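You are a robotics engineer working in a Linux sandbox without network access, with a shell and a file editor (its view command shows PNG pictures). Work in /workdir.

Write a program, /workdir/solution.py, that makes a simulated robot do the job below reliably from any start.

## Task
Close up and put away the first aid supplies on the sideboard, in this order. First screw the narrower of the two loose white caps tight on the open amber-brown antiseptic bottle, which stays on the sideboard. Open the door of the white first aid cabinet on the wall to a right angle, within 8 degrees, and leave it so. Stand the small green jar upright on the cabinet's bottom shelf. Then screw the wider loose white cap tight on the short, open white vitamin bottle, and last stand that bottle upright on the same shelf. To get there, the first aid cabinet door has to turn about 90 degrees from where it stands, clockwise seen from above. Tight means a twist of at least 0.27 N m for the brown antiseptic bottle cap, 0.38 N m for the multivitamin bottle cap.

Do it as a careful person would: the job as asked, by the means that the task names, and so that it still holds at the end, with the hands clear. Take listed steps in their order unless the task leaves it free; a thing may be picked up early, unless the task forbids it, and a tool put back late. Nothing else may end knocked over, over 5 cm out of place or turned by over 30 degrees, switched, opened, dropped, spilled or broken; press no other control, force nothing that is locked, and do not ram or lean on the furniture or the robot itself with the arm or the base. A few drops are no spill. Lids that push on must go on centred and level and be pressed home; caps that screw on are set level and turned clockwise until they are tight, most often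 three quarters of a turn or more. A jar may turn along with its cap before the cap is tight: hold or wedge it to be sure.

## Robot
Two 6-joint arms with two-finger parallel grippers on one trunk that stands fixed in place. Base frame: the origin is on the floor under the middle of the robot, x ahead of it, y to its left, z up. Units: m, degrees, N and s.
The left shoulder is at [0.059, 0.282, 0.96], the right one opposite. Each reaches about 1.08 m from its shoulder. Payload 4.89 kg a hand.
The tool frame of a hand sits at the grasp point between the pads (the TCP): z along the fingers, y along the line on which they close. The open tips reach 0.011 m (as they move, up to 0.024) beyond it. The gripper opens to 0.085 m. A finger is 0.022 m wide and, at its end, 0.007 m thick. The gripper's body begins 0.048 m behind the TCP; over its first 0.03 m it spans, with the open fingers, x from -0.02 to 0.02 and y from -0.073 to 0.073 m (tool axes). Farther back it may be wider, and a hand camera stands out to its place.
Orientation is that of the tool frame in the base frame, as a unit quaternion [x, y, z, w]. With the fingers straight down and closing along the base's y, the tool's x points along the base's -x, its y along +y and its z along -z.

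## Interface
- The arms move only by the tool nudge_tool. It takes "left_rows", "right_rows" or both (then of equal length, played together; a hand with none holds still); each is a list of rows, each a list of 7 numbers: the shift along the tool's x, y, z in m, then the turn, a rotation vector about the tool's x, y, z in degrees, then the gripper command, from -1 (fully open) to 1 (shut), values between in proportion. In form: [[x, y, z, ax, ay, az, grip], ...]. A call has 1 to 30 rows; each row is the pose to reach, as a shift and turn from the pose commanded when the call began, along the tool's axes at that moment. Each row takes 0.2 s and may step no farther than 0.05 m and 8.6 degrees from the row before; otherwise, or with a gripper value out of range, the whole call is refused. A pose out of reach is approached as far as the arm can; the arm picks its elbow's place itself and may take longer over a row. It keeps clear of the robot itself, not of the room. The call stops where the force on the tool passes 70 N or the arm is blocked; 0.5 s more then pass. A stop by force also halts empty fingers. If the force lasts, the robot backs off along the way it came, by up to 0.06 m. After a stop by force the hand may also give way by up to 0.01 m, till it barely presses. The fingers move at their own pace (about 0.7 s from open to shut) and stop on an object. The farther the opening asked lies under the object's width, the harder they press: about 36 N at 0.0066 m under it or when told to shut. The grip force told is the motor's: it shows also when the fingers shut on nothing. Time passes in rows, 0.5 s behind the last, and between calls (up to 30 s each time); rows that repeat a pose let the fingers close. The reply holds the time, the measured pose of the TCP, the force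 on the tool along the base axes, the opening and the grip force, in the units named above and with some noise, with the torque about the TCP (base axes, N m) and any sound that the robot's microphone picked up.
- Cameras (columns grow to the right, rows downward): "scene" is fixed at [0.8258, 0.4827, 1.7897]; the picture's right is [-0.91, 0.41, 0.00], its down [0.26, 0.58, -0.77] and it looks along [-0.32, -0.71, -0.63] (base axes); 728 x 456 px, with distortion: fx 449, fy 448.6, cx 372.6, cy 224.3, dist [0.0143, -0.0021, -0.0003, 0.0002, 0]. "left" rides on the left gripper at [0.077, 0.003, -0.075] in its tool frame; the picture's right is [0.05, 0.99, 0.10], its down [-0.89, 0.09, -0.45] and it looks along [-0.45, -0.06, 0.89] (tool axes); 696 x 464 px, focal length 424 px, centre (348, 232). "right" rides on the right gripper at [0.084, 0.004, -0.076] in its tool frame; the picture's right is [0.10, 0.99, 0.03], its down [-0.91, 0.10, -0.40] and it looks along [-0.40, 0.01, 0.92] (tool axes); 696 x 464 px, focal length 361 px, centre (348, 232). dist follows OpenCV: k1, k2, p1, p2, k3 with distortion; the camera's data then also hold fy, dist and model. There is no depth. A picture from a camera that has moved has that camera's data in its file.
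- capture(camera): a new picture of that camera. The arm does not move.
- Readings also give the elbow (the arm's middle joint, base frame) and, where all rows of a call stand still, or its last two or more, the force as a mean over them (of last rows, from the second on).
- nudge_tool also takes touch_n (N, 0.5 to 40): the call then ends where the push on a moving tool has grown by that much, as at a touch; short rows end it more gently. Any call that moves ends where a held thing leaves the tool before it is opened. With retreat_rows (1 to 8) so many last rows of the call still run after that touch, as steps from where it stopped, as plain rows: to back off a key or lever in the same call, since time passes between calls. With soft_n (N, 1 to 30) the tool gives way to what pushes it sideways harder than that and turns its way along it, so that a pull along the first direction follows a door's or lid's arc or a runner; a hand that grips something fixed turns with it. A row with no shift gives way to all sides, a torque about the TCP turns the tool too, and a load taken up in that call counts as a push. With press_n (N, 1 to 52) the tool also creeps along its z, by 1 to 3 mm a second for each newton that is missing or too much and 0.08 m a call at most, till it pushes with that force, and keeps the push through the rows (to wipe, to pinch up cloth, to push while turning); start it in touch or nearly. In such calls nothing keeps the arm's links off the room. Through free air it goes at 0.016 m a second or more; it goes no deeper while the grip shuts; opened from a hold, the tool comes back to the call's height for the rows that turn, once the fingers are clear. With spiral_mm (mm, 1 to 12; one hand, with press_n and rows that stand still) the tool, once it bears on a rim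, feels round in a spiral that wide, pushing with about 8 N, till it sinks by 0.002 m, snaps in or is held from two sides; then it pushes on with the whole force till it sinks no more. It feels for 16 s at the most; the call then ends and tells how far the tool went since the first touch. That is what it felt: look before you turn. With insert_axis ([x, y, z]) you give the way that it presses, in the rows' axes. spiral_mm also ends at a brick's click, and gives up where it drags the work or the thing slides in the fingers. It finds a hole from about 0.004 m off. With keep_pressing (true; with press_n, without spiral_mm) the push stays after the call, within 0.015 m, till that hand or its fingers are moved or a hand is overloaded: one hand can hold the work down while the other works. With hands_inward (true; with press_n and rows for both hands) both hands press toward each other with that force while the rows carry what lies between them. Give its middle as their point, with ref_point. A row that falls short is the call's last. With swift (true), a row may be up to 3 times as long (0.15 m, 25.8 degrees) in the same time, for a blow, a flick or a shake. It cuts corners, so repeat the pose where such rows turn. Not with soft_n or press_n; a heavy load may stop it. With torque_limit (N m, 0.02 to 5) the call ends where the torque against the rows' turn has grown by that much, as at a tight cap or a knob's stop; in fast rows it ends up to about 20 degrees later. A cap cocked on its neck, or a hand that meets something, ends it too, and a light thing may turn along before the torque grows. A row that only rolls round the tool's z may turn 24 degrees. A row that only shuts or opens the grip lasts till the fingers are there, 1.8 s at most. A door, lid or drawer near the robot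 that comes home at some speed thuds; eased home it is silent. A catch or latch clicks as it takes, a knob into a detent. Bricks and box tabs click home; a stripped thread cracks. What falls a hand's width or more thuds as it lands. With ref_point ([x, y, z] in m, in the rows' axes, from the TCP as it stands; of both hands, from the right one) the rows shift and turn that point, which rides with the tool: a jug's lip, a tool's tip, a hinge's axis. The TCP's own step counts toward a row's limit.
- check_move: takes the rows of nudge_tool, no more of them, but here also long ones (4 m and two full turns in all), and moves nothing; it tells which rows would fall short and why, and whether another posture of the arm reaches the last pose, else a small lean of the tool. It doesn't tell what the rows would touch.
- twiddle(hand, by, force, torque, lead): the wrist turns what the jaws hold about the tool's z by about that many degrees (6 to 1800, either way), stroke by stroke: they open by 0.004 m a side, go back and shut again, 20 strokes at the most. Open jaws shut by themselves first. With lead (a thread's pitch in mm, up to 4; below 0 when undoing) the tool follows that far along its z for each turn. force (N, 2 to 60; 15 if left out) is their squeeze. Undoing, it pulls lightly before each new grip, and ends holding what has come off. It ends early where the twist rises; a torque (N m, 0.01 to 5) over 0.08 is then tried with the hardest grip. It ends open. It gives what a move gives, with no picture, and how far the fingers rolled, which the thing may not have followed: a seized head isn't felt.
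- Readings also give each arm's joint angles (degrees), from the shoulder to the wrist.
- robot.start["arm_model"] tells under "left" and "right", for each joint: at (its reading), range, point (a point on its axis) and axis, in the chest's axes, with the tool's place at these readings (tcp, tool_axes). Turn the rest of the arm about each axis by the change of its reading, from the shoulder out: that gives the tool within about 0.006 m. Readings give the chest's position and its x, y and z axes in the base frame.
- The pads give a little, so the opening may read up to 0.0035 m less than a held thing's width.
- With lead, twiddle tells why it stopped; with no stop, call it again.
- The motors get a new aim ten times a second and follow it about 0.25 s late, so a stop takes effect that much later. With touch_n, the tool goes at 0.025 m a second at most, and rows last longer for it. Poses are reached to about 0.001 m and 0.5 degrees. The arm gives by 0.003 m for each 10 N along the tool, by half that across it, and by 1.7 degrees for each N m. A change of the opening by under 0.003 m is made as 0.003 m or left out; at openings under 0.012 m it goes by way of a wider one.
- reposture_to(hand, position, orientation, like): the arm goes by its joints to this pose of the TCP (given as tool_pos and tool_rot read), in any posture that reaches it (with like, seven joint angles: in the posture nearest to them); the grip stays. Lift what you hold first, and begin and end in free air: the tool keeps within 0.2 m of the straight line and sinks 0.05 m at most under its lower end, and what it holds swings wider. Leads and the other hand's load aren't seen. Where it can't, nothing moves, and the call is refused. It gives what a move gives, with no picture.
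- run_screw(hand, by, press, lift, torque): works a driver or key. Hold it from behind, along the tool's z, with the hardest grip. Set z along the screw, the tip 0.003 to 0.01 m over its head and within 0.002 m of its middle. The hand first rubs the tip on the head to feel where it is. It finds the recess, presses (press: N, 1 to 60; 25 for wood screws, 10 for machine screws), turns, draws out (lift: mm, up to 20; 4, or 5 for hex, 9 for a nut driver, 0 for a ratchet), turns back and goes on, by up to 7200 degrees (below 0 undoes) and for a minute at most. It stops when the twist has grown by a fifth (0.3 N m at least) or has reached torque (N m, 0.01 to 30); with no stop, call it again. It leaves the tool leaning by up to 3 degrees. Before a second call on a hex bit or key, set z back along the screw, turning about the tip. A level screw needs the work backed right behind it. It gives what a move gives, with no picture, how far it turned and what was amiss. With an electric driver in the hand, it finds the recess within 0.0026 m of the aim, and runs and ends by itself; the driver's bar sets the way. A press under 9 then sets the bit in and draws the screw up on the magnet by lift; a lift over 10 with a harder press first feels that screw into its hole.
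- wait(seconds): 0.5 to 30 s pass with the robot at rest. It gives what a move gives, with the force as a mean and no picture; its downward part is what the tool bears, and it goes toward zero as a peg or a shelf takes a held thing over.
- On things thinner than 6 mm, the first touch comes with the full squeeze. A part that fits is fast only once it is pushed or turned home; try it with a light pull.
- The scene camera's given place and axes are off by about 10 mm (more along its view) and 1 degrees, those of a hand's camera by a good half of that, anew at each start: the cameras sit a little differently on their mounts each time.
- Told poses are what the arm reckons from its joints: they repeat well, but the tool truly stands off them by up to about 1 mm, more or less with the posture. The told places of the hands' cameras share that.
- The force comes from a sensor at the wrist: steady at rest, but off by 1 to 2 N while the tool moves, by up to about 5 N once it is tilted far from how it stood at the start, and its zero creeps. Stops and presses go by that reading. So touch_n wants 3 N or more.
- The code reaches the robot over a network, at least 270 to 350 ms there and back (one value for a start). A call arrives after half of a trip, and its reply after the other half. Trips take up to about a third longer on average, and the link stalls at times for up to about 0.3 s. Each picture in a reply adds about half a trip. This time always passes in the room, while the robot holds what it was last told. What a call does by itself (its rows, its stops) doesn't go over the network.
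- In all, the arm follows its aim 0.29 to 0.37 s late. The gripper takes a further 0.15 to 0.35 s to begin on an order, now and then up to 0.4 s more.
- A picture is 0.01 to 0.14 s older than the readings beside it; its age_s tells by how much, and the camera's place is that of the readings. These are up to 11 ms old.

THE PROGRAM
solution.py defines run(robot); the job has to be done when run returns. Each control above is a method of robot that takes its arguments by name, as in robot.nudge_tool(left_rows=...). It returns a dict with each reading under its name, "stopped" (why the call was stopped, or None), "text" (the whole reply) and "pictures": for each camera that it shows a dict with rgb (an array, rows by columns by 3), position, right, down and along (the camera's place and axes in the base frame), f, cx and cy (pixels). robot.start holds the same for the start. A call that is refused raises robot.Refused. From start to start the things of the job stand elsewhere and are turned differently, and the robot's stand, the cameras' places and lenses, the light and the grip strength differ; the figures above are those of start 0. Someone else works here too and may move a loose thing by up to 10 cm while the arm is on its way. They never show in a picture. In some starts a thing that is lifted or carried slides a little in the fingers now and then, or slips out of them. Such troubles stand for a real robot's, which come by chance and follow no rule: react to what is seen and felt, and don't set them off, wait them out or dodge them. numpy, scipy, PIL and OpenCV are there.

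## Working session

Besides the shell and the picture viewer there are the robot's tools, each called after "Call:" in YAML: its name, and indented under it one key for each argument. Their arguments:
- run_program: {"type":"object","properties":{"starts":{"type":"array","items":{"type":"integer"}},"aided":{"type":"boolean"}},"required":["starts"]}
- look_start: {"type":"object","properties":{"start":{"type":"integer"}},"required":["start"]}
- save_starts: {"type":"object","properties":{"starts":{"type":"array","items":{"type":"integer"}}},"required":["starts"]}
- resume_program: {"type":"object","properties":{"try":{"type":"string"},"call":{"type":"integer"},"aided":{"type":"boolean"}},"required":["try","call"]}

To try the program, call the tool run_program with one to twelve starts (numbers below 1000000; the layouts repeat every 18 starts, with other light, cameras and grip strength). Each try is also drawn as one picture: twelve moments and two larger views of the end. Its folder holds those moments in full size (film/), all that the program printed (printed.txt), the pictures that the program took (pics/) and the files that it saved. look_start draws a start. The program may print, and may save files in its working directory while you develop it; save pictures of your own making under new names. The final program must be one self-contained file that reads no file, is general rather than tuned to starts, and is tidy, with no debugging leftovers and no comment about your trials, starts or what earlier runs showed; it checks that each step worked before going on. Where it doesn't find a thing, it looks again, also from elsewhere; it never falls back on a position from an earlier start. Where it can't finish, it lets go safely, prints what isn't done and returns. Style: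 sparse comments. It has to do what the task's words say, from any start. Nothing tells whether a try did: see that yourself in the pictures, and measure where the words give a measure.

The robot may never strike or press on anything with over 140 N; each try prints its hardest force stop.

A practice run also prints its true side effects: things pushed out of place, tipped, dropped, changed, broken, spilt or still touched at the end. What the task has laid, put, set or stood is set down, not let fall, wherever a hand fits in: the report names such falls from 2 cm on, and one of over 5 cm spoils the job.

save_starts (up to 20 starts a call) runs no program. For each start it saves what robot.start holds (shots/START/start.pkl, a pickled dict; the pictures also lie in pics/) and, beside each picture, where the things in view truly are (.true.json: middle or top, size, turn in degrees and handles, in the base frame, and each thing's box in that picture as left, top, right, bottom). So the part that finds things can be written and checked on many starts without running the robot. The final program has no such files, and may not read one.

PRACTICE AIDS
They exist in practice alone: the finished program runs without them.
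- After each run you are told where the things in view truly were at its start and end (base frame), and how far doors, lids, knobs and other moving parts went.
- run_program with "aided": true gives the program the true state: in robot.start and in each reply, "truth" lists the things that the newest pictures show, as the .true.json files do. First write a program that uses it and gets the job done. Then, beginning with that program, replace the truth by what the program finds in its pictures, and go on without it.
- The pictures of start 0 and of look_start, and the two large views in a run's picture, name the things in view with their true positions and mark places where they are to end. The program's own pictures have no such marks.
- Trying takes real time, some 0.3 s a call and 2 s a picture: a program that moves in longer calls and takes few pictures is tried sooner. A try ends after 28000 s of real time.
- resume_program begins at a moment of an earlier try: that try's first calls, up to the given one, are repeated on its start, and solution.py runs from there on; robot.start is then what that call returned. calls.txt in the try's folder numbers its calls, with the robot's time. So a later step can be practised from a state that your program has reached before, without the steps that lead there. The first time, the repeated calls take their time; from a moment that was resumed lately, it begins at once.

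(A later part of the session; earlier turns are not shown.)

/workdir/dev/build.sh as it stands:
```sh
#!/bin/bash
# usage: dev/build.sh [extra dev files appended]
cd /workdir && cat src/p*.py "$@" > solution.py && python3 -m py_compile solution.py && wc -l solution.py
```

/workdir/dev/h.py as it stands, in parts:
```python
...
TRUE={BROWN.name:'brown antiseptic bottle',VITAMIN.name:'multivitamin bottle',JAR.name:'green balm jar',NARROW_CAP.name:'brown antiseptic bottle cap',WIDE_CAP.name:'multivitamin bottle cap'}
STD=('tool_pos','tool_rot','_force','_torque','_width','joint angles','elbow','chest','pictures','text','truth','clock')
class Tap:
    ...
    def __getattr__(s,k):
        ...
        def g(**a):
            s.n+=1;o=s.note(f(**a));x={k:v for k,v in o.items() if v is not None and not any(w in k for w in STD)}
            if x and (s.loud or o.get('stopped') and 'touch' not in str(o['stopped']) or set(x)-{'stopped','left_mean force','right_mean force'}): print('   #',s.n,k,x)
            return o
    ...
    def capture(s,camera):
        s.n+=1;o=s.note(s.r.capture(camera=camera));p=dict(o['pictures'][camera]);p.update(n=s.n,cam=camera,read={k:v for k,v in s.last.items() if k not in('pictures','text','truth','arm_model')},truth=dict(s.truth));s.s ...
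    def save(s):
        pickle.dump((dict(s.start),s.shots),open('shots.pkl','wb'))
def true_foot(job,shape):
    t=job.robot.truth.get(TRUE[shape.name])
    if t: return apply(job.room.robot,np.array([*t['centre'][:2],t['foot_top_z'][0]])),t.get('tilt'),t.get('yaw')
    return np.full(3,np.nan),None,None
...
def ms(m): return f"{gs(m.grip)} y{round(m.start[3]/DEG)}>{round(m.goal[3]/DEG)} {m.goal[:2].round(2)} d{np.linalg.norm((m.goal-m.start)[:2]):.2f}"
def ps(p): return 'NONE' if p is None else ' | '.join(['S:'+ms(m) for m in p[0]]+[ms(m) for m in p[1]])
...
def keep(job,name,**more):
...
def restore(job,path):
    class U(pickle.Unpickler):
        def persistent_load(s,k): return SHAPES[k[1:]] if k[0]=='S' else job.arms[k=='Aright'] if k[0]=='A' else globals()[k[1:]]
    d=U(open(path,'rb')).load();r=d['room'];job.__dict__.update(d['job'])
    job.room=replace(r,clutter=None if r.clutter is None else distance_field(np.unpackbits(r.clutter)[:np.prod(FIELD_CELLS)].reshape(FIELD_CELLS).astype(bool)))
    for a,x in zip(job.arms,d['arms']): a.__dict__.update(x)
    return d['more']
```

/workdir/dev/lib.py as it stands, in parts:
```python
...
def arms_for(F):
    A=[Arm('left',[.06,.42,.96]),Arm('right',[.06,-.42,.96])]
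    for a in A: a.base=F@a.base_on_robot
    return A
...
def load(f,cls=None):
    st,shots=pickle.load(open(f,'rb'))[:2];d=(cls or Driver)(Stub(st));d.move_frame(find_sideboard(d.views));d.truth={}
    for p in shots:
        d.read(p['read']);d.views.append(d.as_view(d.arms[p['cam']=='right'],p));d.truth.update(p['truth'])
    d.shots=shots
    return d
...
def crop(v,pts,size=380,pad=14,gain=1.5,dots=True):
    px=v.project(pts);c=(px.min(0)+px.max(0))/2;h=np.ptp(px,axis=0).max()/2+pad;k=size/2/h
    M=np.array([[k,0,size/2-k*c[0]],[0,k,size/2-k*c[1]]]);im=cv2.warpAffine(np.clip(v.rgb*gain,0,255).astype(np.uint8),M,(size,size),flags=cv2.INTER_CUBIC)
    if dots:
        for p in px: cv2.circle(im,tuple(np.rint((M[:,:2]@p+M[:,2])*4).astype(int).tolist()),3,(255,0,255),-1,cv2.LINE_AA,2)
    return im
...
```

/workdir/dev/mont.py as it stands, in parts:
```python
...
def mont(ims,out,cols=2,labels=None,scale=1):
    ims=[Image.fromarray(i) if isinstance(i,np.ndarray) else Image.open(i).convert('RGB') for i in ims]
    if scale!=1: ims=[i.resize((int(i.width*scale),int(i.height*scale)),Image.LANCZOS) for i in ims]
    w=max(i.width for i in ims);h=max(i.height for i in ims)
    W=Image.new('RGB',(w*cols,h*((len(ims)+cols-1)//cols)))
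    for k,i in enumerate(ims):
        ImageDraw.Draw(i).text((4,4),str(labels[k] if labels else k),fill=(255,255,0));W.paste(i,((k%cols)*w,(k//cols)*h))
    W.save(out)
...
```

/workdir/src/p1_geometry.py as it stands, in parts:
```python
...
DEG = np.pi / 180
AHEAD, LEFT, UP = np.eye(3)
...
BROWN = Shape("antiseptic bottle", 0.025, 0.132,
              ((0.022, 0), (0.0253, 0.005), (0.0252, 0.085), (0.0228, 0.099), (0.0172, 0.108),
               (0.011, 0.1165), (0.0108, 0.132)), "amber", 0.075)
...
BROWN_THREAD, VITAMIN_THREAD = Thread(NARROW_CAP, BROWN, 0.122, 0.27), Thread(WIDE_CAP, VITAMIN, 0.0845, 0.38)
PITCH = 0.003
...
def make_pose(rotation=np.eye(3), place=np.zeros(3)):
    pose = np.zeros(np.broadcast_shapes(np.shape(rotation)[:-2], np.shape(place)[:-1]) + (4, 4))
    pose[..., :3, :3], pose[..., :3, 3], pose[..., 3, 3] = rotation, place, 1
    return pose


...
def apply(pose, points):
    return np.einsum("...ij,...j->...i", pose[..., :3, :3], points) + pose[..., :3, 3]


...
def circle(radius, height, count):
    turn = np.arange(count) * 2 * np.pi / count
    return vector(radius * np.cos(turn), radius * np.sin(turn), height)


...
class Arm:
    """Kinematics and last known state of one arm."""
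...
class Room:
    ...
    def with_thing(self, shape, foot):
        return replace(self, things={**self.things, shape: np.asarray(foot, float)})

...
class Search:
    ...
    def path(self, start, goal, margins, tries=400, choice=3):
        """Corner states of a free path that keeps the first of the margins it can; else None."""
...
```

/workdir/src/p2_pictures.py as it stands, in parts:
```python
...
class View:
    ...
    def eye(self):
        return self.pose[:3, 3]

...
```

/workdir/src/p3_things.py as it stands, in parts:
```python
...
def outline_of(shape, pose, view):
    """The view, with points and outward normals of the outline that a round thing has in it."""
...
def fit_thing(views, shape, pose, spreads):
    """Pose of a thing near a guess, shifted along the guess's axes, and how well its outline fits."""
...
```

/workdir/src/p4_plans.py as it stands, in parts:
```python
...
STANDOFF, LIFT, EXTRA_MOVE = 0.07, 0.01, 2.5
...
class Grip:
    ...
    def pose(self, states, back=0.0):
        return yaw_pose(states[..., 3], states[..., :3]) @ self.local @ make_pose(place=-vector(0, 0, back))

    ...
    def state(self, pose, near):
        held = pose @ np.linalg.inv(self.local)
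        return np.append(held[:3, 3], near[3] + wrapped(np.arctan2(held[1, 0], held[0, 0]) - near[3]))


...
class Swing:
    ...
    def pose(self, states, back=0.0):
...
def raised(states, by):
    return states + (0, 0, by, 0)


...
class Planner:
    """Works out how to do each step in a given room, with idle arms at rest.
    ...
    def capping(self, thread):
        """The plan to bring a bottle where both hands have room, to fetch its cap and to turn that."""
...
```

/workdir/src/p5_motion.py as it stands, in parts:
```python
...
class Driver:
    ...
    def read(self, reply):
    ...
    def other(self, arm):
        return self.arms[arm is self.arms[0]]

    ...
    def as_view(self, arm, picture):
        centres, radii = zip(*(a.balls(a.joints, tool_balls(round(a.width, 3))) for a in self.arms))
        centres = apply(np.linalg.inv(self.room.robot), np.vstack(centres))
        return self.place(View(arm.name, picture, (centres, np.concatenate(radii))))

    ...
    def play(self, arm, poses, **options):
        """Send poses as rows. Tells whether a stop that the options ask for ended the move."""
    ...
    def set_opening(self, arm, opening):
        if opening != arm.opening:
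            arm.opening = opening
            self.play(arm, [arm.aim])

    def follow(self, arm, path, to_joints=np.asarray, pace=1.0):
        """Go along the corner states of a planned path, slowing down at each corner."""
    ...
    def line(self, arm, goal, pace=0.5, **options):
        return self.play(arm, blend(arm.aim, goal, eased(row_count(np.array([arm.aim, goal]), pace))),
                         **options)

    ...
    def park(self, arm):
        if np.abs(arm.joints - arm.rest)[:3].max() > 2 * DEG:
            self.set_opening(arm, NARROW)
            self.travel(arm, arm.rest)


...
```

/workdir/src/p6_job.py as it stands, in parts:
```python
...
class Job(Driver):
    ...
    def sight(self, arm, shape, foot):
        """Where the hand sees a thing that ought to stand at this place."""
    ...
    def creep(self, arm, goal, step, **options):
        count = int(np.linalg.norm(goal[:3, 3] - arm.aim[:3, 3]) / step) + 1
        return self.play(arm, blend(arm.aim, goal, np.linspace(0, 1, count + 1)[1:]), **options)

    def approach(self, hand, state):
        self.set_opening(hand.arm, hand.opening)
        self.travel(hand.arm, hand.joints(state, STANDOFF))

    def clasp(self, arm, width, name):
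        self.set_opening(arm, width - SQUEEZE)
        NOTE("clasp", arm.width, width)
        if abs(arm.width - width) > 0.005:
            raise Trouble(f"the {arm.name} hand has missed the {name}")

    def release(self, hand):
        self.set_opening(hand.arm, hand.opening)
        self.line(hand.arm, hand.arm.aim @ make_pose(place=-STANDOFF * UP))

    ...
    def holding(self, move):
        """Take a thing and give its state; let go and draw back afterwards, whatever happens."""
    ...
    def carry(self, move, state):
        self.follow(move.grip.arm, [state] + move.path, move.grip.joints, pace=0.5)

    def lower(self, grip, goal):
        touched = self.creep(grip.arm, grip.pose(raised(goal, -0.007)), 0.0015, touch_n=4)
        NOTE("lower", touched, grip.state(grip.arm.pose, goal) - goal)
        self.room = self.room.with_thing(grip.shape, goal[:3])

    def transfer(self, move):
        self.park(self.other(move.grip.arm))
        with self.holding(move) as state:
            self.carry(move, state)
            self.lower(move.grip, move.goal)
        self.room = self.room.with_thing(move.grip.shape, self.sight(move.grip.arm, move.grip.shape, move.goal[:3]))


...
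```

Call:
run_program:
  starts: [3]
  aided: true

```text
start 3: the program ran to its end; ended at 166 s after 51 calls; force stops 0; side effects: antiseptic bottle was pushed out of place; picture: runs/013_start3/film.png
truly, at the start (base frame, m): brown antiseptic bottle middle [0.84, 0.097, 0.871], turned -32.0 degrees; first aid cabinet door middle [0.851, 0.089, 1.355], turned to 0.0 degrees (shut 0.0, open 105.0); green balm jar middle [0.666, 0.225, 0.83], turned 99.0 degrees; multivitamin bottle middle [0.624, 0.066, 0.853], turned 93.0 degrees
truly, at the end (base frame, m): brown antiseptic bottle middle [0.725, -0.044, 0.871], turned -11.0 degrees; first aid cabinet door middle [0.851, 0.089, 1.355], turned to 0.0 degrees (shut 0.0, open 105.0); green balm jar middle [0.666, 0.225, 0.83], turned 99.0 degrees; multivitamin bottle middle [0.624, 0.066, 0.853], turned 93.0 degrees; brown antiseptic bottle cap middle [0.729, -0.045, 0.939], turned 87.0 degrees; multivitamin bottle cap middle [0.672, 0.0, 0.814], turned 83.0 degrees; lid middle [0.914, 0.122, 0.935], turned -132.0 degrees; medicine bottle middle [0.914, 0.122, 0.873], turned -132.0 degrees; balm jar lid middle [0.666, 0.225, 0.852], turned 99.0 degrees; surface cleaner bottle middle [0.9, 0.282, 0.918], turned -131.0 degrees; teaspoon middle [0.599, 0.338, 0.812], turned -70.0 degrees
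truly, parts that move: first aid cabinet door turns from 0 (shut) to 105 (open) degrees: 0 at the start, 0 to 0 on the way, 0 at the end; kitchen scale tare button slides from 0 (shut) to 2 (open) mm: -0 at the start, -0 to -0 on the way, -0 at the end; surface cleaner bottle trigger turns from 0 (shut) to 20 (open) degrees: -0 at the start, -0 to -0 on the way, -0 at the end; right sideboard door turns from 0 (shut) to 108 (open) degrees: 0 at the start, 0 to 0 on the way, 0 at the end
nged by as much as was asked; the commanded pose now lies on the row's line, as far along as the tool got"}
  lower True [-0.0002  0.0003  0.0003  0.0027]
  sight #35 antiseptic bottle agr 0.62 fill 0.06 off [0.5 2.1 0. ] err [1.1 0.9 0. ] 0
   # 36 pictures {'left_mean force': [0.5, 0.48, -0.23], 'right_mean force': [0.48, 1.01, -2.85], "left joints allow a turn about the tool's z of": [170.0, -170.0]}
   # 37 pictures {"left joints allow a turn about the tool's z of": [140.0, -200.0]}
   # 38 pictures {"left joints allow a turn about the tool's z of": [120.0, -220.0]}
  sight #39 narrow cap agr 0.86 fill 0.83 off [ 0.1 -0.7  0. ] err [ 0.8 -1.2  0. ] 0
   # 40 pictures {"left joints allow a turn about the tool's z of": [120.0, -220.0]}
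   # 41 pictures {"left joints allow a turn about the tool's z of": [130.0, -220.0]}
   # 42 pictures {'left_mean force': [0.92, 0.32, 0.02], 'right_mean force': [0.08, 1.05, -3.07], "left joints allow a turn about the tool's z of": [130.0, -220.0]}
  clasp 0.0296 0.03
  sight #43 narrow cap agr 0.78 fill 0.79 off [1.7 0.3 0. ] err [ 0.3 -1.6  0. ] 0
   # 44 pictures {"left joints allow a turn about the tool's z of": [130.0, -210.0]}
  sight #45 narrow cap agr 0.55 fill 0.62 off [ 1.6 -0.7  0. ] err [ 0.2 -1.7 -1. ] 0
  sight #46 antiseptic bottle agr 0.67 fill 0.64 off [ 0.  -0.6  0. ] err [ 0.7 -1.8  0. ] 0
  sight #47 narrow cap agr 0.00 fill 0.00 off [-7. -7.  0.] err [-8.4 -8.  -1. ] 0
Traceback (most recent call last):
  File "solution.py", line 1599, in run
    j.sight(fetch.grip.arm,th.cap,fetch.path[-1][:3]);j.sight(fetch.grip.arm,th.bottle,bring.goal[:3]);j.sight(bring.grip.arm,th.cap,fetch.path[-1][:3])
                                                                                                       ~~~~~~~^^^^^^^^^^^^^^^^^^^^^^^^^^^^^^^^^^^^^^^^^^
  File "solution.py", line 1481, in sight
    raise Trouble(f"the {shape.name} is not where it should be")
<run_path>.Trouble: the narrow cap is not where it should be
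   # 48 pictures {'left_mean force': [0.78, 0.51, -0.79], 'right_mean force': [0.19, 1.11, -2.95], "right joints allow a turn about the tool's z of": [210.0, -130.0]}
   # 49 pictures {"right joints allow a turn about the tool's z of": [220.0, -120.0]}
   # 50 pictures {'left_mean force': [0.8, 0.52, -0.77], 'right_mean force': [0.08, 1.41, -3.36], "left joints allow a turn about the tool's z of": [130.0, -210.0]}
   # 51 pictures {"left joints allow a turn about the tool's z of": [130.0, -210.0]}
```

```bash
cd /workdir && grep -v "joints allow" runs/013_start3/printed.txt | cut -c1-260; grep "nged by" runs/013_start3/printed.txt | cut -c1-900; sed -n '24,50p' runs/013_start3/calls.txt | cut -c1-100; cat dev/mont.py; cat > dev/v.py <<'E'
import sys,pickle,numpy as np
sys.path.insert(0,'/workdir/dev')
from mont import mont
sh=pickle.load(open(f'/workdir/runs/{sys.argv[1]}/shots.pkl','rb'))[1];ns=list(map(int,sys.argv[2:]))
print([p['n'] for p in sh])
ims=[np.clip(p['rgb']*1.3,0,255).astype(np.uint8) for p in sh if p['n'] in ns]
mont(ims,'/workdir/view/a.png',min(len(ims),3 if len(ims)>4 else 2),None,.55 if len(ims)>4 else .7)
E
python3 dev/v.py 013_start3 29 35 39 43 45 47
```

```text
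antiseptic bottle [-0.1502  0.2567  0.    ] [ 0.5 -0.9  0. ]
narrow cap [-0.2016  0.1878  0.    ] [ 0.7 -0.5  0. ]
green jar [-0.3074  0.4049  0.    ] [ 0.8 -0.4  0. ]
vitamin bottle [-0.3682  0.2517  0.    ] [ 0.6 -0.7  0. ]
wide cap [-0.329   0.1806  0.    ] [ 0.  -0.7  0. ]
kept k0 call 26 t 78
r(1, 1) p28- y40>60 [-0.28  0.13] d0.18 | l(1, 1) p80- y-70>-70 [-0.28  0.13] d0.10 | l(1, 1) p90- y120>0 [-0.28  0.13] d0.00
  sight #29 antiseptic bottle agr 0.79 fill 0.67 off [-0.2  0.3  0. ] err [ 0.3 -0.7  0. ] 0
  clasp 0.0464 0.05
  lower True [-0.0002  0.0003  0.0003  0.0027]
  sight #35 antiseptic bottle agr 0.62 fill 0.06 off [0.5 2.1 0. ] err [1.1 0.9 0. ] 0
  sight #39 narrow cap agr 0.86 fill 0.83 off [ 0.1 -0.7  0. ] err [ 0.8 -1.2  0. ] 0
  clasp 0.0296 0.03
  sight #43 narrow cap agr 0.78 fill 0.79 off [1.7 0.3 0. ] err [ 0.3 -1.6  0. ] 0
  sight #45 narrow cap agr 0.55 fill 0.62 off [ 1.6 -0.7  0. ] err [ 0.2 -1.7 -1. ] 0
  sight #46 antiseptic bottle agr 0.67 fill 0.64 off [ 0.  -0.6  0. ] err [ 0.7 -1.8  0. ] 0
  sight #47 narrow cap agr 0.00 fill 0.00 off [-7. -7.  0.] err [-8.4 -8.  -1. ] 0
Traceback (most recent call last):
  File "solution.py", line 1599, in run
    j.sight(fetch.grip.arm,th.cap,fetch.path[-1][:3]);j.sight(fetch.grip.arm,th.bottle,bring.goal[:3]);j.sight(bring.grip.arm,th.cap,fetch.path[-1][:3])
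                                                                                                       ~~~~~~~^^^^^^^^^^^^^^^^^^^^^^^^^^^^^^^^^^^^^^^^^^
  File "solution.py", line 1481, in sight
    raise Trouble(f"the {shape.name} is not where it should be")
<run_path>.Trouble: the narrow cap is not where it should be
   # 34 pictures {'stopped': "stopped in row 10 (right hand): the force on the tool changed by as much as was asked; the commanded pose now lies on the row's line, as far along as the tool got", "right joints allow a turn about the tool's z of": [210.0, -130.0], 'stopped in row 10 (right hand)': "the force on the tool changed by as much as was asked; the commanded pose now lies on the row's line, as far along as the tool got"}
24 70.9 s capture
25 77.7 s nudge_tool
26 78.1 s capture
27 106.4 s nudge_tool
28 111.4 s nudge_tool
29 111.8 s capture
30 114.0 s nudge_tool
31 116.6 s nudge_tool
32 119.5 s nudge_tool
33 126.5 s nudge_tool
34 129.3 s nudge_tool
35 129.6 s capture
36 131.8 s nudge_tool
37 136.7 s nudge_tool
38 141.1 s nudge_tool
39 141.5 s capture
40 143.7 s nudge_tool
41 146.3 s nudge_tool
42 149.0 s nudge_tool
43 149.3 s capture
44 156.1 s nudge_tool
45 156.5 s capture
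46 157.0 s capture
47 157.6 s capture
48 159.4 s nudge_tool
49 161.8 s nudge_tool
50 163.6 s nudge_tool
import sys,pickle,numpy as np
from PIL import Image, ImageDraw
def mont(ims,out,cols=2,labels=None,scale=1):
    ims=[Image.fromarray(i) if isinstance(i,np.ndarray) else Image.open(i).convert('RGB') for i in ims]
    if scale!=1: ims=[i.resize((int(i.width*scale),int(i.height*scale)),Image.LANCZOS) for i in ims]
    w=max(i.width for i in ims);h=max(i.height for i in ims)
    W=Image.new('RGB',(w*cols,h*((len(ims)+cols-1)//cols)))
    for k,i in enumerate(ims):
        ImageDraw.Draw(i).text((4,4),str(labels[k] if labels else k),fill=(255,255,0));W.paste(i,((k%cols)*w,(k//cols)*h))
    W.save(out)
if __name__=='__main__':
    mont(sys.argv[4:],sys.argv[1],int(sys.argv[2]),[a.split('/')[-1] for a in sys.argv[4:]],float(sys.argv[3]))
[5, 7, 9, 11, 14, 18, 20, 22, 24, 26, 29, 35, 39, 43, 45, 46, 47]
```

View /workdir/view/a.png

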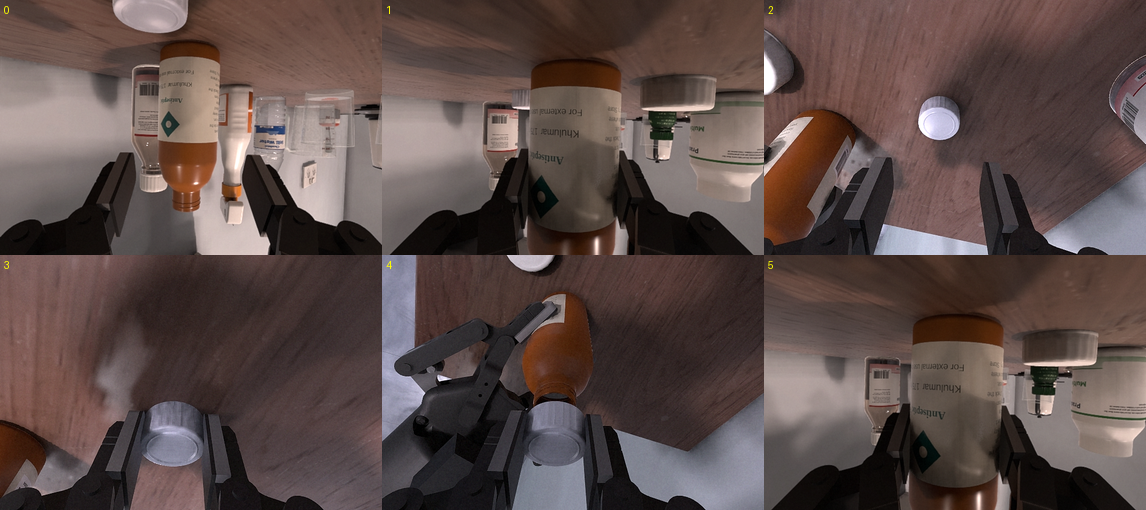

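```bash
cd /workdir && python3 - <<'E'
s=open('dev/h.py').read()
s=s.replace("'truth','clock')","'truth','clock','joints allow','stopped in row','mean force')")
s=s.replace("""x={k:v for k,v in o.items() if v is not None and not any(w in k for w in STD)}
            if x and (s.loud or o.get('stopped') and 'touch' not in str(o['stopped']) or set(x)-{'stopped','left_mean force','right_mean force'}): print('   #',s.n,k,x)""",
"""x={q:str(v).split('; the commanded')[0] for q,v in o.items() if v is not None and not any(w in q for w in STD)}
            if x and (s.loud or 'as was asked' not in x.get('stopped','') or len(x)>1): print('   #',s.n,k,x)""")
open('dev/h.py','w').write(s)
E
cat > dev/e8.py <<'E'

def run(robot):
    robot=Tap(robot);j=Job.__new__(Job);j.robot=robot;j.arms=[Arm('left',[.06,.42,.96]),Arm('right',[.06,-.42,.96])];j.views=[]
    try:
        restore(j,'/workdir/runs/013_start3/k0.pkl');th=BROWN_THREAD
        plan=Planner(j.arms,j.room).capping(th);print(ps(plan))
        for m in plan[0]: j.transfer(m)
        bring,fetch,turn=plan[1]
        j.park(j.other(bring.grip.arm));j.release=lambda *a:0
        h=j.holding(bring);st=h.__enter__();j.carry(bring,st);j.lower(bring.grip,bring.goal)
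        h2=j.holding(fetch);st=h2.__enter__();j.carry(fetch,st)
        c=j.sight(fetch.grip.arm,th.cap,fetch.path[-1][:3]);b=j.sight(fetch.grip.arm,th.bottle,bring.goal[:3])
        del j.release;keep(j,'k1',plan=plan,off=b-c);j.release=lambda *a:0
        g=fetch.grip;a=g.arm;st=fetch.path[-1]+np.r_[(b-c)[:2],0,0];j.line(a,g.pose(st));st[2]=.11
        print(j.creep(a,g.pose(st),.0015,touch_n=4),g.state(a.pose,st),a.force);j.capture(a);print(true_foot(j,th.cap),true_foot(j,th.bottle))
    except Exception: traceback.print_exc()
    finally: robot.save()
E
dev/build.sh dev/h.py dev/e8.py
```

```text
1602 solution.py
```

Call:
resume_program:
  try: "013_start3"
  call: 26
  aided: true

```text
start 3: the program ran to its end; ended at 146 s after 20 calls; force stops 0; side effects: antiseptic bottle was pushed out of place; antiseptic bottle is still touched; antiseptic bottle/cap is still touched; picture: runs/014_start3/film.png
truly, at the start (base frame, m): brown antiseptic bottle middle [0.84, 0.097, 0.871], turned -32.0 degrees; first aid cabinet door middle [0.851, 0.089, 1.355], turned to 0.0 degrees (shut 0.0, open 105.0); green balm jar middle [0.666, 0.225, 0.83], turned 99.0 degrees; multivitamin bottle middle [0.624, 0.066, 0.853], turned 93.0 degrees
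truly, at the end (base frame, m): brown antiseptic bottle middle [0.704, -0.077, 0.871], turned -11.0 degrees; first aid cabinet door middle [0.851, 0.089, 1.355], turned to 0.0 degrees (shut 0.0, open 105.0); green balm jar middle [0.666, 0.225, 0.83], turned 99.0 degrees; multivitamin bottle middle [0.624, 0.066, 0.853], turned 93.0 degrees; brown antiseptic bottle cap middle [0.707, -0.08, 0.945], turned 89.0 degrees; multivitamin bottle cap middle [0.672, 0.0, 0.814], turned 83.0 degrees; lid middle [0.914, 0.122, 0.935], turned -132.0 degrees; medicine bottle middle [0.914, 0.122, 0.873], turned -132.0 degrees; balm jar lid middle [0.666, 0.225, 0.852], turned 99.0 degrees; surface cleaner bottle middle [0.9, 0.282, 0.918], turned -131.0 degrees; teaspoon middle [0.599, 0.338, 0.812], turned -70.0 degrees
truly, parts that move: first aid cabinet door turns from 0 (shut) to 105 (open) degrees: 0 at the start, 0 to 0 on the way, 0 at the end; kitchen scale tare button slides from 0 (shut) to 2 (open) mm: -0 at the start, -0 to -0 on the way, -0 at the end; surface cleaner bottle trigger turns from 0 (shut) to 20 (open) degrees: -0 at the start, -0 to -0 on the way, -0 at the end; right sideboard door turns from 0 (shut) to 108 (open) degrees: 0 at the start, 0 to 0 on the way, 0 at the end
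r(1, 1) p28- y40>60 [-0.31  0.1 ] d0.22 | l(1, 1) p80- y-60>-60 [-0.31  0.1 ] d0.14 | l(1, 1) p90- y-60>-180 [-0.31  0.1 ] d0.00
  sight #3 antiseptic bottle agr 0.76 fill 0.66 off [-0.4  0.1  0. ] err [ 0.  -0.9  0. ] 0
  clasp 0.0464 0.05
  lower True [-0.0001  0.0002  0.0003  0.0047]
  sight #11 narrow cap agr 0.86 fill 0.83 off [ 0.3 -0.6  0. ] err [ 0.9 -1.1  0. ] 0
  clasp 0.0304 0.03
  sight #16 narrow cap agr 0.68 fill 0.74 off [1.5 0.9 0. ] err [-0.2 -0.9  0. ] 0
  sight #17 antiseptic bottle agr 0.64 fill 0.70 off [ 2.1 -2.3  0. ] err [ 2.5 -3.3  0. ] 0
kept k1 call 17 t 140
True [-0.3044  0.0987  0.1324 -1.0412] [0.8418 0.3022 0.5   ]
(array([-0.3038,  0.0976,  0.132 ]), 0, 89.0) (array([-0.3064,  0.101 , -0.    ]), 0, -11.0)
```

```bash
cd /workdir && cat >> dev/lib.py <<'E'
exec(open('/workdir/dev/h.py').read().replace('def ms(','def ms2(').replace('def ps(','def ps2('))
def revive(path):
    j=Job.__new__(Job);j.arms=arms_for(np.eye(4));j.views=[];j.more=restore(j,'/workdir/runs/'+path);return j
def shots_of(j,run):
    out={}
    for p in pickle.load(open(f'/workdir/runs/{run}/shots.pkl','rb'))[1]:
        j.read(p['read']);v=j.as_view(j.arms[p['cam']=='right'],p);v.p=p;v.tool=j.arms[p['cam']=='right'].pose;out[p['n']]=v
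        v.true={n:apply(j.room.robot,np.array([*p['truth'][k]['centre'][:2],p['truth'][k]['foot_top_z'][0]])) for n,k in TRUE.items() if k in p['truth']}
    return out
E
cd dev; cat > t16.py <<'E'
from lib import *
j=revive('014_start3/k1.pkl');V=shots_of(j,'014_start3');v=V[17]
ims=[]
for f in (v.true[BROWN.name],fit_thing([v],BROWN,make_pose(place=v.p['foot']),(.007,.007,0))[0][:3,3]):
    ims.append(crop(v,outline_of(BROWN,make_pose(place=f),v)[1],420,gain=2))
v=V[3];ims.append(crop(v,circle(.02,.125,9)+v.true[BROWN.name],420,gain=1.6,dots=False))
mont(ims,'../view/a.png',3)
E
python3 t16.py
```

```text
(no output)
```

View /workdir/view/a.png

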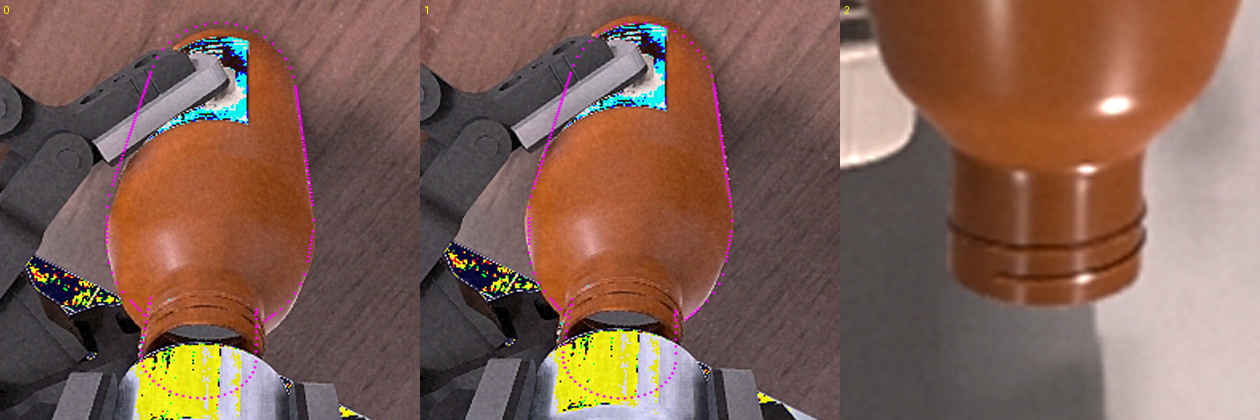

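```bash
cd /workdir && sed -i 's/np.clip(v.rgb\*gain/np.clip(v.rgb*float(gain)/' dev/lib.py && cat >> dev/h.py <<'E'
def resumed(robot,path):
    robot=Tap(robot);j=Job.__new__(Job);j.robot=robot;j.arms=[Arm('left',[.06,.42,.96]),Arm('right',[.06,-.42,.96])];j.views=[]
    more=restore(j,'/workdir/runs/'+path);j.read(robot.start);return robot,j,more
E
cat > dev/e8.py <<'E'

def run(robot):
    robot,j,more=resumed(robot,'014_start3/k1.pkl');th=BROWN_THREAD;robot.loud=True
    try:
        bring,fetch,turn=more['plan'][1];g=fetch.grip;a=g.arm;o=j.other(a);a.aim=a.pose;st=fetch.goal
        def show(cap=True):
            if cap: j.capture(a)
            print(g.state(a.pose,st)*[1e3,1e3,1e3,1/DEG],a.force.round(1),a.torque.round(3),o.torque.round(3),(true_foot(j,th.cap),true_foot(j,th.bottle)[2]) if cap else '')
        down=(a.aim[:3,:3].T@-UP).tolist()
        j.play(a,[a.aim]*3,press_n=8,spiral_mm=6,insert_axis=down);show();print(robot.last['text'])
        j.release(g);show();j.room=j.room.with_thing(th.cap,fetch.goal[:3]);seat=g.state(a.pose@make_pose(place=STANDOFF*UP),st)
        g=turn.grip;st=turn.start;j.approach(g,st);st=np.r_[j.sight(a,th.cap,seat[:3]),st[3]]
        print('aim err',(np.linalg.inv(a.aim)@a.pose)[:3]);a.aim=a.pose
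        j.line(a,g.pose(st),pace=.3);show();keep(j,'k2',plan=more['plan'],st=st)
        j.clasp(a,.03,'cap');show()
        for k in range(3):
            for i in range(4):
                s=st+np.outer(i*30+np.arange(1,7)*5,[0,0,-PITCH/360,-DEG])
                if j.play(a,g.pose(s),torque_limit=.15): show();return
                show(i==3)
            j.set_opening(a,g.opening);st=raised(st,-PITCH/3);j.follow(a,[s[-1],st],g.joints);j.clasp(a,.03,'cap');show(False)
    except Exception: traceback.print_exc()
    finally: robot.save()
E
dev/build.sh dev/h.py dev/e8.py; tail -3 runs/014_start3/calls.txt
```

```text
1611 solution.py
44 142.7 s nudge_tool
45 145.5 s nudge_tool
46 145.8 s capture
```

Call:
resume_program:
  try: "014_start3"
  call: 45
  aided: true

```text
start 3: the program ran to its end; ended at 222 s after 35 calls; force stops 0; side effects: antiseptic bottle was pushed out of place; antiseptic bottle is still touched; antiseptic bottle/cap is still touched; picture: runs/015_start3/film.png
truly, at the start (base frame, m): brown antiseptic bottle middle [0.84, 0.097, 0.871], turned -32.0 degrees; first aid cabinet door middle [0.851, 0.089, 1.355], turned to 0.0 degrees (shut 0.0, open 105.0); green balm jar middle [0.666, 0.225, 0.83], turned 99.0 degrees; multivitamin bottle middle [0.624, 0.066, 0.853], turned 93.0 degrees
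truly, at the end (base frame, m): brown antiseptic bottle middle [0.705, -0.077, 0.871], turned -11.0 degrees; first aid cabinet door middle [0.851, 0.089, 1.355], turned to 0.0 degrees (shut 0.0, open 105.0); green balm jar middle [0.666, 0.225, 0.83], turned 99.0 degrees; multivitamin bottle middle [0.624, 0.066, 0.853], turned 93.0 degrees; brown antiseptic bottle cap middle [0.705, -0.077, 0.933], turned 88.0 degrees; multivitamin bottle cap middle [0.672, 0.0, 0.814], turned 83.0 degrees; lid middle [0.914, 0.122, 0.935], turned -132.0 degrees; medicine bottle middle [0.914, 0.122, 0.873], turned -132.0 degrees; balm jar lid middle [0.666, 0.225, 0.852], turned 99.0 degrees; surface cleaner bottle middle [0.9, 0.282, 0.918], turned -131.0 degrees; teaspoon middle [0.599, 0.338, 0.812], turned -70.0 degrees
truly, parts that move: first aid cabinet door turns from 0 (shut) to 105 (open) degrees: 0 at the start, 0 to 0 on the way, 0 at the end; right sideboard door turns from 0 (shut) to 108 (open) degrees: 0 at the start, 0 to 0 on the way, 0 at the end
  112.397   192.2208  -60.2109] [ 0.8  0.1 -1.1] [-0.048  0.106 -0.03 ] [ 0.372 -0.256 -0.01 ] ((array([-0.3053,  0.1018,  0.123 ]), 1, 88.0), -11.0)
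  sight #7 narrow cap agr 0.76 fill 0.69 off [-0.1 -1.2  0. ] err [ 0.2 -1.5  0.3] 1
aim err [[ 1.      0.0018  0.0009 -0.0003]
 [-0.0018  1.      0.0018 -0.0006]
 [-0.0009 -0.0018  1.      0.0008]]
[-305.1337  100.263   123.8677  -60.0508] [ 1.   0.5 -0.2] [-0.065  0.129  0.01 ] [ 0.336 -0.221 -0.01 ] ((array([-0.3053,  0.1018,  0.123 ]), 1, 88.0), -11.0)
kept k2 call 9 t 162
  clasp 0.0304 0.03
[-304.9251  100.3232  124.1678  -60.0507] [1.1 0.8 0.2] [-0.05   0.006  0.01 ] [ 0.405 -0.32  -0.02 ] ((array([-0.3054,  0.1009,  0.123 ]), 0, 88.0), -11.0)
[-305.0211  100.2531  123.9682  -89.7611] [0.1 0.5 0.4] [-0.076  0.039  0.01 ] [ 0.386 -0.227 -0.03 ] 
[-305.3761  100.2454  123.6687 -119.9147] [ 0.   0.9 -0.1] [-0.083  0.151  0.02 ] [ 0.378 -0.206 -0.05 ] 
[-305.579   100.2223  123.4683 -149.8399] [-2.6  2.   2.4] [0.063 0.274 0.02 ] [ 0.517 -0.223 -0.05 ] 
[-305.7925  100.4354  123.3682 -179.9375] [-3.2  2.6  2.3] [-0.012  0.324  0.02 ] [ 0.528 -0.214 -0.08 ] ((array([-0.3044,  0.1007,  0.122 ]), 0, -32.0), -11.0)
  clasp 0.03 0.03
[-304.8923  100.7919  122.9677  -59.7946] [0.8 0.4 0. ] [-0.033  0.064  0.01 ] [ 0.334 -0.241 -0.02 ] 
[-305.1072  100.6435  122.6678  -90.1709] [ 0.3  0.1 -0.2] [-0.041  0.075  0.01 ] [ 0.331 -0.181 -0.02 ] 
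[-305.3936  100.5783  122.4683 -119.915 ] [0.  0.2 0.2] [-0.03   0.084  0.01 ] [ 0.35  -0.193 -0.04 ] 
[-305.3834  100.5855  122.2687 -149.8762] [-2.1  1.6 -0.1] [-0.044  0.136  0.02 ] [ 0.467 -0.136 -0.03 ] 
[-305.6123  100.6154  121.7683 -180.0523] [-1.6  1.8  0.3] [-0.053  0.228  0.01 ] [ 0.503 -0.262 -0.1  ] ((array([-0.3054,  0.1009,  0.121 ]), 0, -152.0), -11.0)
  clasp 0.03 0.03
[-304.3169  100.4208  121.8679  -60.1535] [0.5 0.2 0. ] [-0.04   0.085  0.01 ] [ 0.361 -0.265 -0.06 ] 
[-304.7156  100.1866  121.6683  -90.0094] [-0.   0.7  0.1] [-0.104  0.053  0.01 ] [ 0.407 -0.22  -0.04 ] 
[-305.5066   99.8721  121.3683 -119.9155] [-0.5  0.9 -0.3] [-0.135  0.046  0.02 ] [ 0.514 -0.253 -0.05 ] 
[-305.5782   99.8034  121.1687 -150.2024] [-2.1  1.6  0.5] [-0.213  0.237  0.01 ] [ 0.499 -0.12  -0.03 ] 
[-305.7319  100.0741  120.8683 -179.9379] [-3.3  2.8  2.8] [-0.168  0.363  0.02 ] [ 0.638 -0.227 -0.08 ] ((array([-0.3044,  0.1007,  0.12  ]), 1, 88.0), -11.0)
  clasp 0.0304 0.03
[-304.643   100.4136  120.4679  -59.7947] [0.3 0.1 0.2] [-0.021 -0.008  0.   ] [ 0.401 -0.269 -0.03 ]
```

```bash
cd /workdir && head -c 2600 runs/015_start3/printed.txt; tail -1 runs/015_start3/calls.txt; cat > dev/e8.py <<'E'

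def run(robot):
    robot,j,more=resumed(robot,'015_start3/k2.pkl');th=BROWN_THREAD;robot.loud=True
    try:
        bring,fetch,turn=more['plan'][1];g=turn.grip;a=g.arm;o=j.other(a);a.aim=a.pose;st=g.state(a.pose,more['st']);a.opening=.021
        def show(cap=True):
            if cap: j.capture(a)
            print((g.state(a.pose,st)*[1e3,1e3,1e3,1/DEG])[2:].round(1),a.force[2].round(1),a.torque[2].round(3),o.torque[2].round(3),(true_foot(j,th.cap)[0][2].round(4),true_foot(j,th.cap)[2],true_foot(j,th.bottle)[2]) if cap else '')
        for k in range(4):
            s=st+np.outer(np.arange(1,25)*4,[0,0,-PITCH/360,-DEG])
            hit=j.play(a,g.pose(s),torque_limit=.12);show()
            now=g.state(a.pose,st);j.set_opening(a,g.opening);show();st[2]=now[2];j.follow(a,[now,st],g.joints);j.clasp(a,.03,'cap')
            if hit: break
        keep(j,'k3',plan=more['plan'],st=st)
        for i in range(1,26):
            j.play(a,g.pose(st+np.outer([i*3],[0,0,0,-DEG])));show(i%3==0)
    except Exception: traceback.print_exc()
    finally: robot.save()
E
dev/build.sh dev/h.py dev/e8.py
```

```text
   # 1 nudge_tool {'stopped': 'stopped in row 3 (left hand): it sank and bears again, or is held from two sides', 'the left tool went since the first touch': '[-0.0013, 0.0027, -0.0089]'}
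[-305.2243  101.9719  123.525   -60.2195] [0.2 0.1 6.3] [ 0.046  0.045 -0.01 ] [ 0.373 -0.246  0.01 ] ((array([-0.3053,  0.1018,  0.123 ]), 1, 88.0), -11.0)
clock: 151.5
left_tool_pos: [0.7029, -0.0724, 0.9559]
left_tool_rot: [0.447, 0.89, -0.045, 0.075]
left_force: [0.7, -0.5, 0.2]
left_mean force: [0.16, 0.14, 6.32]
left_torque: [0.04, 0.05, -0.01]
left_width: 0.0304
left_finger_force: 80.9
left_joint angles: [26.4, 41.3, 0.0, 63.5, 113.4, 84.8, -26.5]
left_elbow: [0.3081, 0.289, 1.279]
right_tool_pos: [0.7022, -0.0835, 0.8664]
right_tool_rot: [-0.473, 0.714, 0.284, 0.432]
right_force: [1.0, 1.0, -3.1]
right_mean force: [0.85, 1.3, -3.41]
right_torque: [0.4, -0.2, 0.01]
right_width: 0.0464
right_finger_force: 70.0
right_joint angles: [0.6, 44.2, 0.0, 107.9, 189.5, 35.9, -46.8]
right_elbow: [0.3562, -0.41, 1.2652]
left joints allow a turn about the tool's z of: [140.0, -200.0]
the left tool went since the first touch: [-0.0013, 0.0027, -0.0089]
chest position: [-0.0001, -0.0001, 0.9602]
chest axes: [[1.0, 0.0, 0.0], [0.0, 1.0, 0.0], [0.0, 0.0, 1.0]]
stopped in row 3 (left hand): it sank and bears again, or is held from two sides; the commanded pose is now the measured one
[-310.2975  112.397   192.2208  -60.2109] [ 0.8  0.1 -1.1] [-0.048  0.106 -0.03 ] [ 0.372 -0.256 -0.01 ] ((array([-0.3053,  0.1018,  0.123 ]), 1, 88.0), -11.0)
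  sight #7 narrow cap agr 0.76 fill 0.69 off [-0.1 -1.2  0. ] err [ 0.2 -1.5  0.3] 1
aim err [[ 1.      0.0018  0.0009 -0.0003]
 [-0.0018  1.      0.0018 -0.0006]
 [-0.0009 -0.0018  1.      0.0008]]
[-305.1337  100.263   123.8677  -60.0508] [ 1.   0.5 -0.2] [-0.065  0.129  0.01 ] [ 0.336 -0.221 -0.01 ] ((array([-0.3053,  0.1018,  0.123 ]), 1, 88.0), -11.0)
kept k2 call 9 t 162
  clasp 0.0304 0.03
[-304.9251  100.3232  124.1678  -60.0507] [1.1 0.8 0.2] [-0.05   0.006  0.01 ] [ 0.405 -0.32  -0.02 ] ((array([-0.3054,  0.1009,  0.123 ]), 0, 88.0), -11.0)
[-305.0211  100.2531  123.9682  -89.7611] [0.1 0.5 0.4] [-0.076  0.039  0.01 ] [ 0.386 -0.227 -0.03 ] 
[-305.3761  100.2454  123.6687 -119.9147] [ 0.   0.9 -0.1] [-0.083  0.151  0.02 ] [ 0.378 -0.206 -0.05 ] 
[-305.579   100.2223  123.4683 -149.8399] [-2.6  2.   2.4] [0.063 0.274 0.02 ] [ 0.517 -0.223 -0.05 ] 
[-305.7925  100.4354  123.3682 -179.9375] [-3.2  2.6  2.3] [-0.012  0.324  0.02 ] [ 0.528 -0.214 -0.08 ] ((array([-0.3044,  0.1007,  0.122 ]), 0, -32.0), -11.0)
  clasp 0.03 0.03
[-304.8923  80 221.6 s nudge_tool
1606 solution.py
```

Call:
resume_program:
  try: "015_start3"
  call: 80
  aided: true

```text
start 3: the program ran to its end; ended at 272 s after 39 calls; force stops 0; side effects: antiseptic bottle was pushed out of place; antiseptic bottle is still touched; antiseptic bottle/cap is still touched; picture: runs/016_start3/film.png
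truly, at the start (base frame, m): brown antiseptic bottle middle [0.84, 0.097, 0.871], turned -32.0 degrees; first aid cabinet door middle [0.851, 0.089, 1.355], turned to 0.0 degrees (shut 0.0, open 105.0); green balm jar middle [0.666, 0.225, 0.83], turned 99.0 degrees; multivitamin bottle middle [0.624, 0.066, 0.853], turned 93.0 degrees
truly, at the end (base frame, m): brown antiseptic bottle middle [0.705, -0.079, 0.872], turned -17.0 degrees; first aid cabinet door middle [0.851, 0.089, 1.355], turned to 0.0 degrees (shut 0.0, open 105.0); green balm jar middle [0.666, 0.225, 0.83], turned 99.0 degrees; multivitamin bottle middle [0.624, 0.066, 0.853], turned 93.0 degrees; brown antiseptic bottle cap middle [0.704, -0.08, 0.933], turned -12.0 degrees; multivitamin bottle cap middle [0.672, 0.0, 0.814], turned 83.0 degrees; lid middle [0.914, 0.122, 0.935], turned -132.0 degrees; medicine bottle middle [0.914, 0.122, 0.873], turned -132.0 degrees; balm jar lid middle [0.666, 0.225, 0.852], turned 99.0 degrees; surface cleaner bottle middle [0.9, 0.282, 0.918], turned -131.0 degrees; teaspoon middle [0.599, 0.338, 0.812], turned -70.0 degrees
truly, parts that move: first aid cabinet door turns from 0 (shut) to 105 (open) degrees: 0 at the start, 0 to 0 on the way, 0 at the end
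   # 1 nudge_tool {'stopped': 'stopped in row 24 (left hand): the torque grew by the amount asked'}
[ 119.8 -149.5] 0.1 0.03 -0.11 (np.float64(0.119), -2.0, -11.0)
[ 119.8 -149.5] -0.0 0.01 -0.07 (np.float64(0.119), -2.0, -11.0)
  clasp 0.03 0.03
kept k3 call 6 t 237
[120.3 -62. ] 2.7 0.53 -0.55 
[120.6 -64. ] 2.5 1.13 -1.12 
[120.6 -66.1] 2.8 1.66 -1.68 (np.float64(0.119), -7.0, -14.0)
[120.6 -68.2] 2.4 2.27 -2.31 
[121. -70.] 2.6 2.67 -2.7 
[120.9 -72.8] 2.3 2.89 -2.98 (np.float64(0.12), -12.0, -17.0)
[121.  -75.6] 2.3 3.03 -3.13 
[121.3 -79. ] 2.9 2.82 -2.92 
[121.1 -82. ] 3.9 2.78 -2.86 (np.float64(0.12), -11.0, -16.0)
[121.1 -85.2] 2.9 2.72 -2.82 
[120.9 -88.5] 2.8 2.48 -2.54 
[120.9 -91.7] 3.0 2.43 -2.47 (np.float64(0.12), -10.0, -16.0)
[121.  -94.7] 2.8 2.53 -2.6 
[121.3 -97.1] 3.3 2.76 -2.83 
[121.5 -99.6] 3.4 2.98 -3.05 (np.float64(0.12), -12.0, -17.0)
[ 120.6 -102.5] 3.8 3.01 -3.04 
[ 121.  -106.1] 3.6 2.89 -2.94 
[ 121.  -109.5] 3.0 2.67 -2.71 (np.float64(0.12), -11.0, -16.0)
[ 120.9 -112.8] 2.7 2.41 -2.49 
[ 120.9 -115.9] 3.2 2.34 -2.42 
[ 120.9 -118.3] 2.9 2.52 -2.59 (np.float64(0.12), -11.0, -16.0)
[ 121.1 -121.2] 3.1 2.79 -2.82 
[ 120.8 -123.7] 2.4 2.92 -2.97 
[ 120.1 -126.7] 1.6 3.07 -3.05 (np.float64(0.119), -13.0, -17.0)
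[ 120.7 -129.8] 1.9 2.92 -2.98
```

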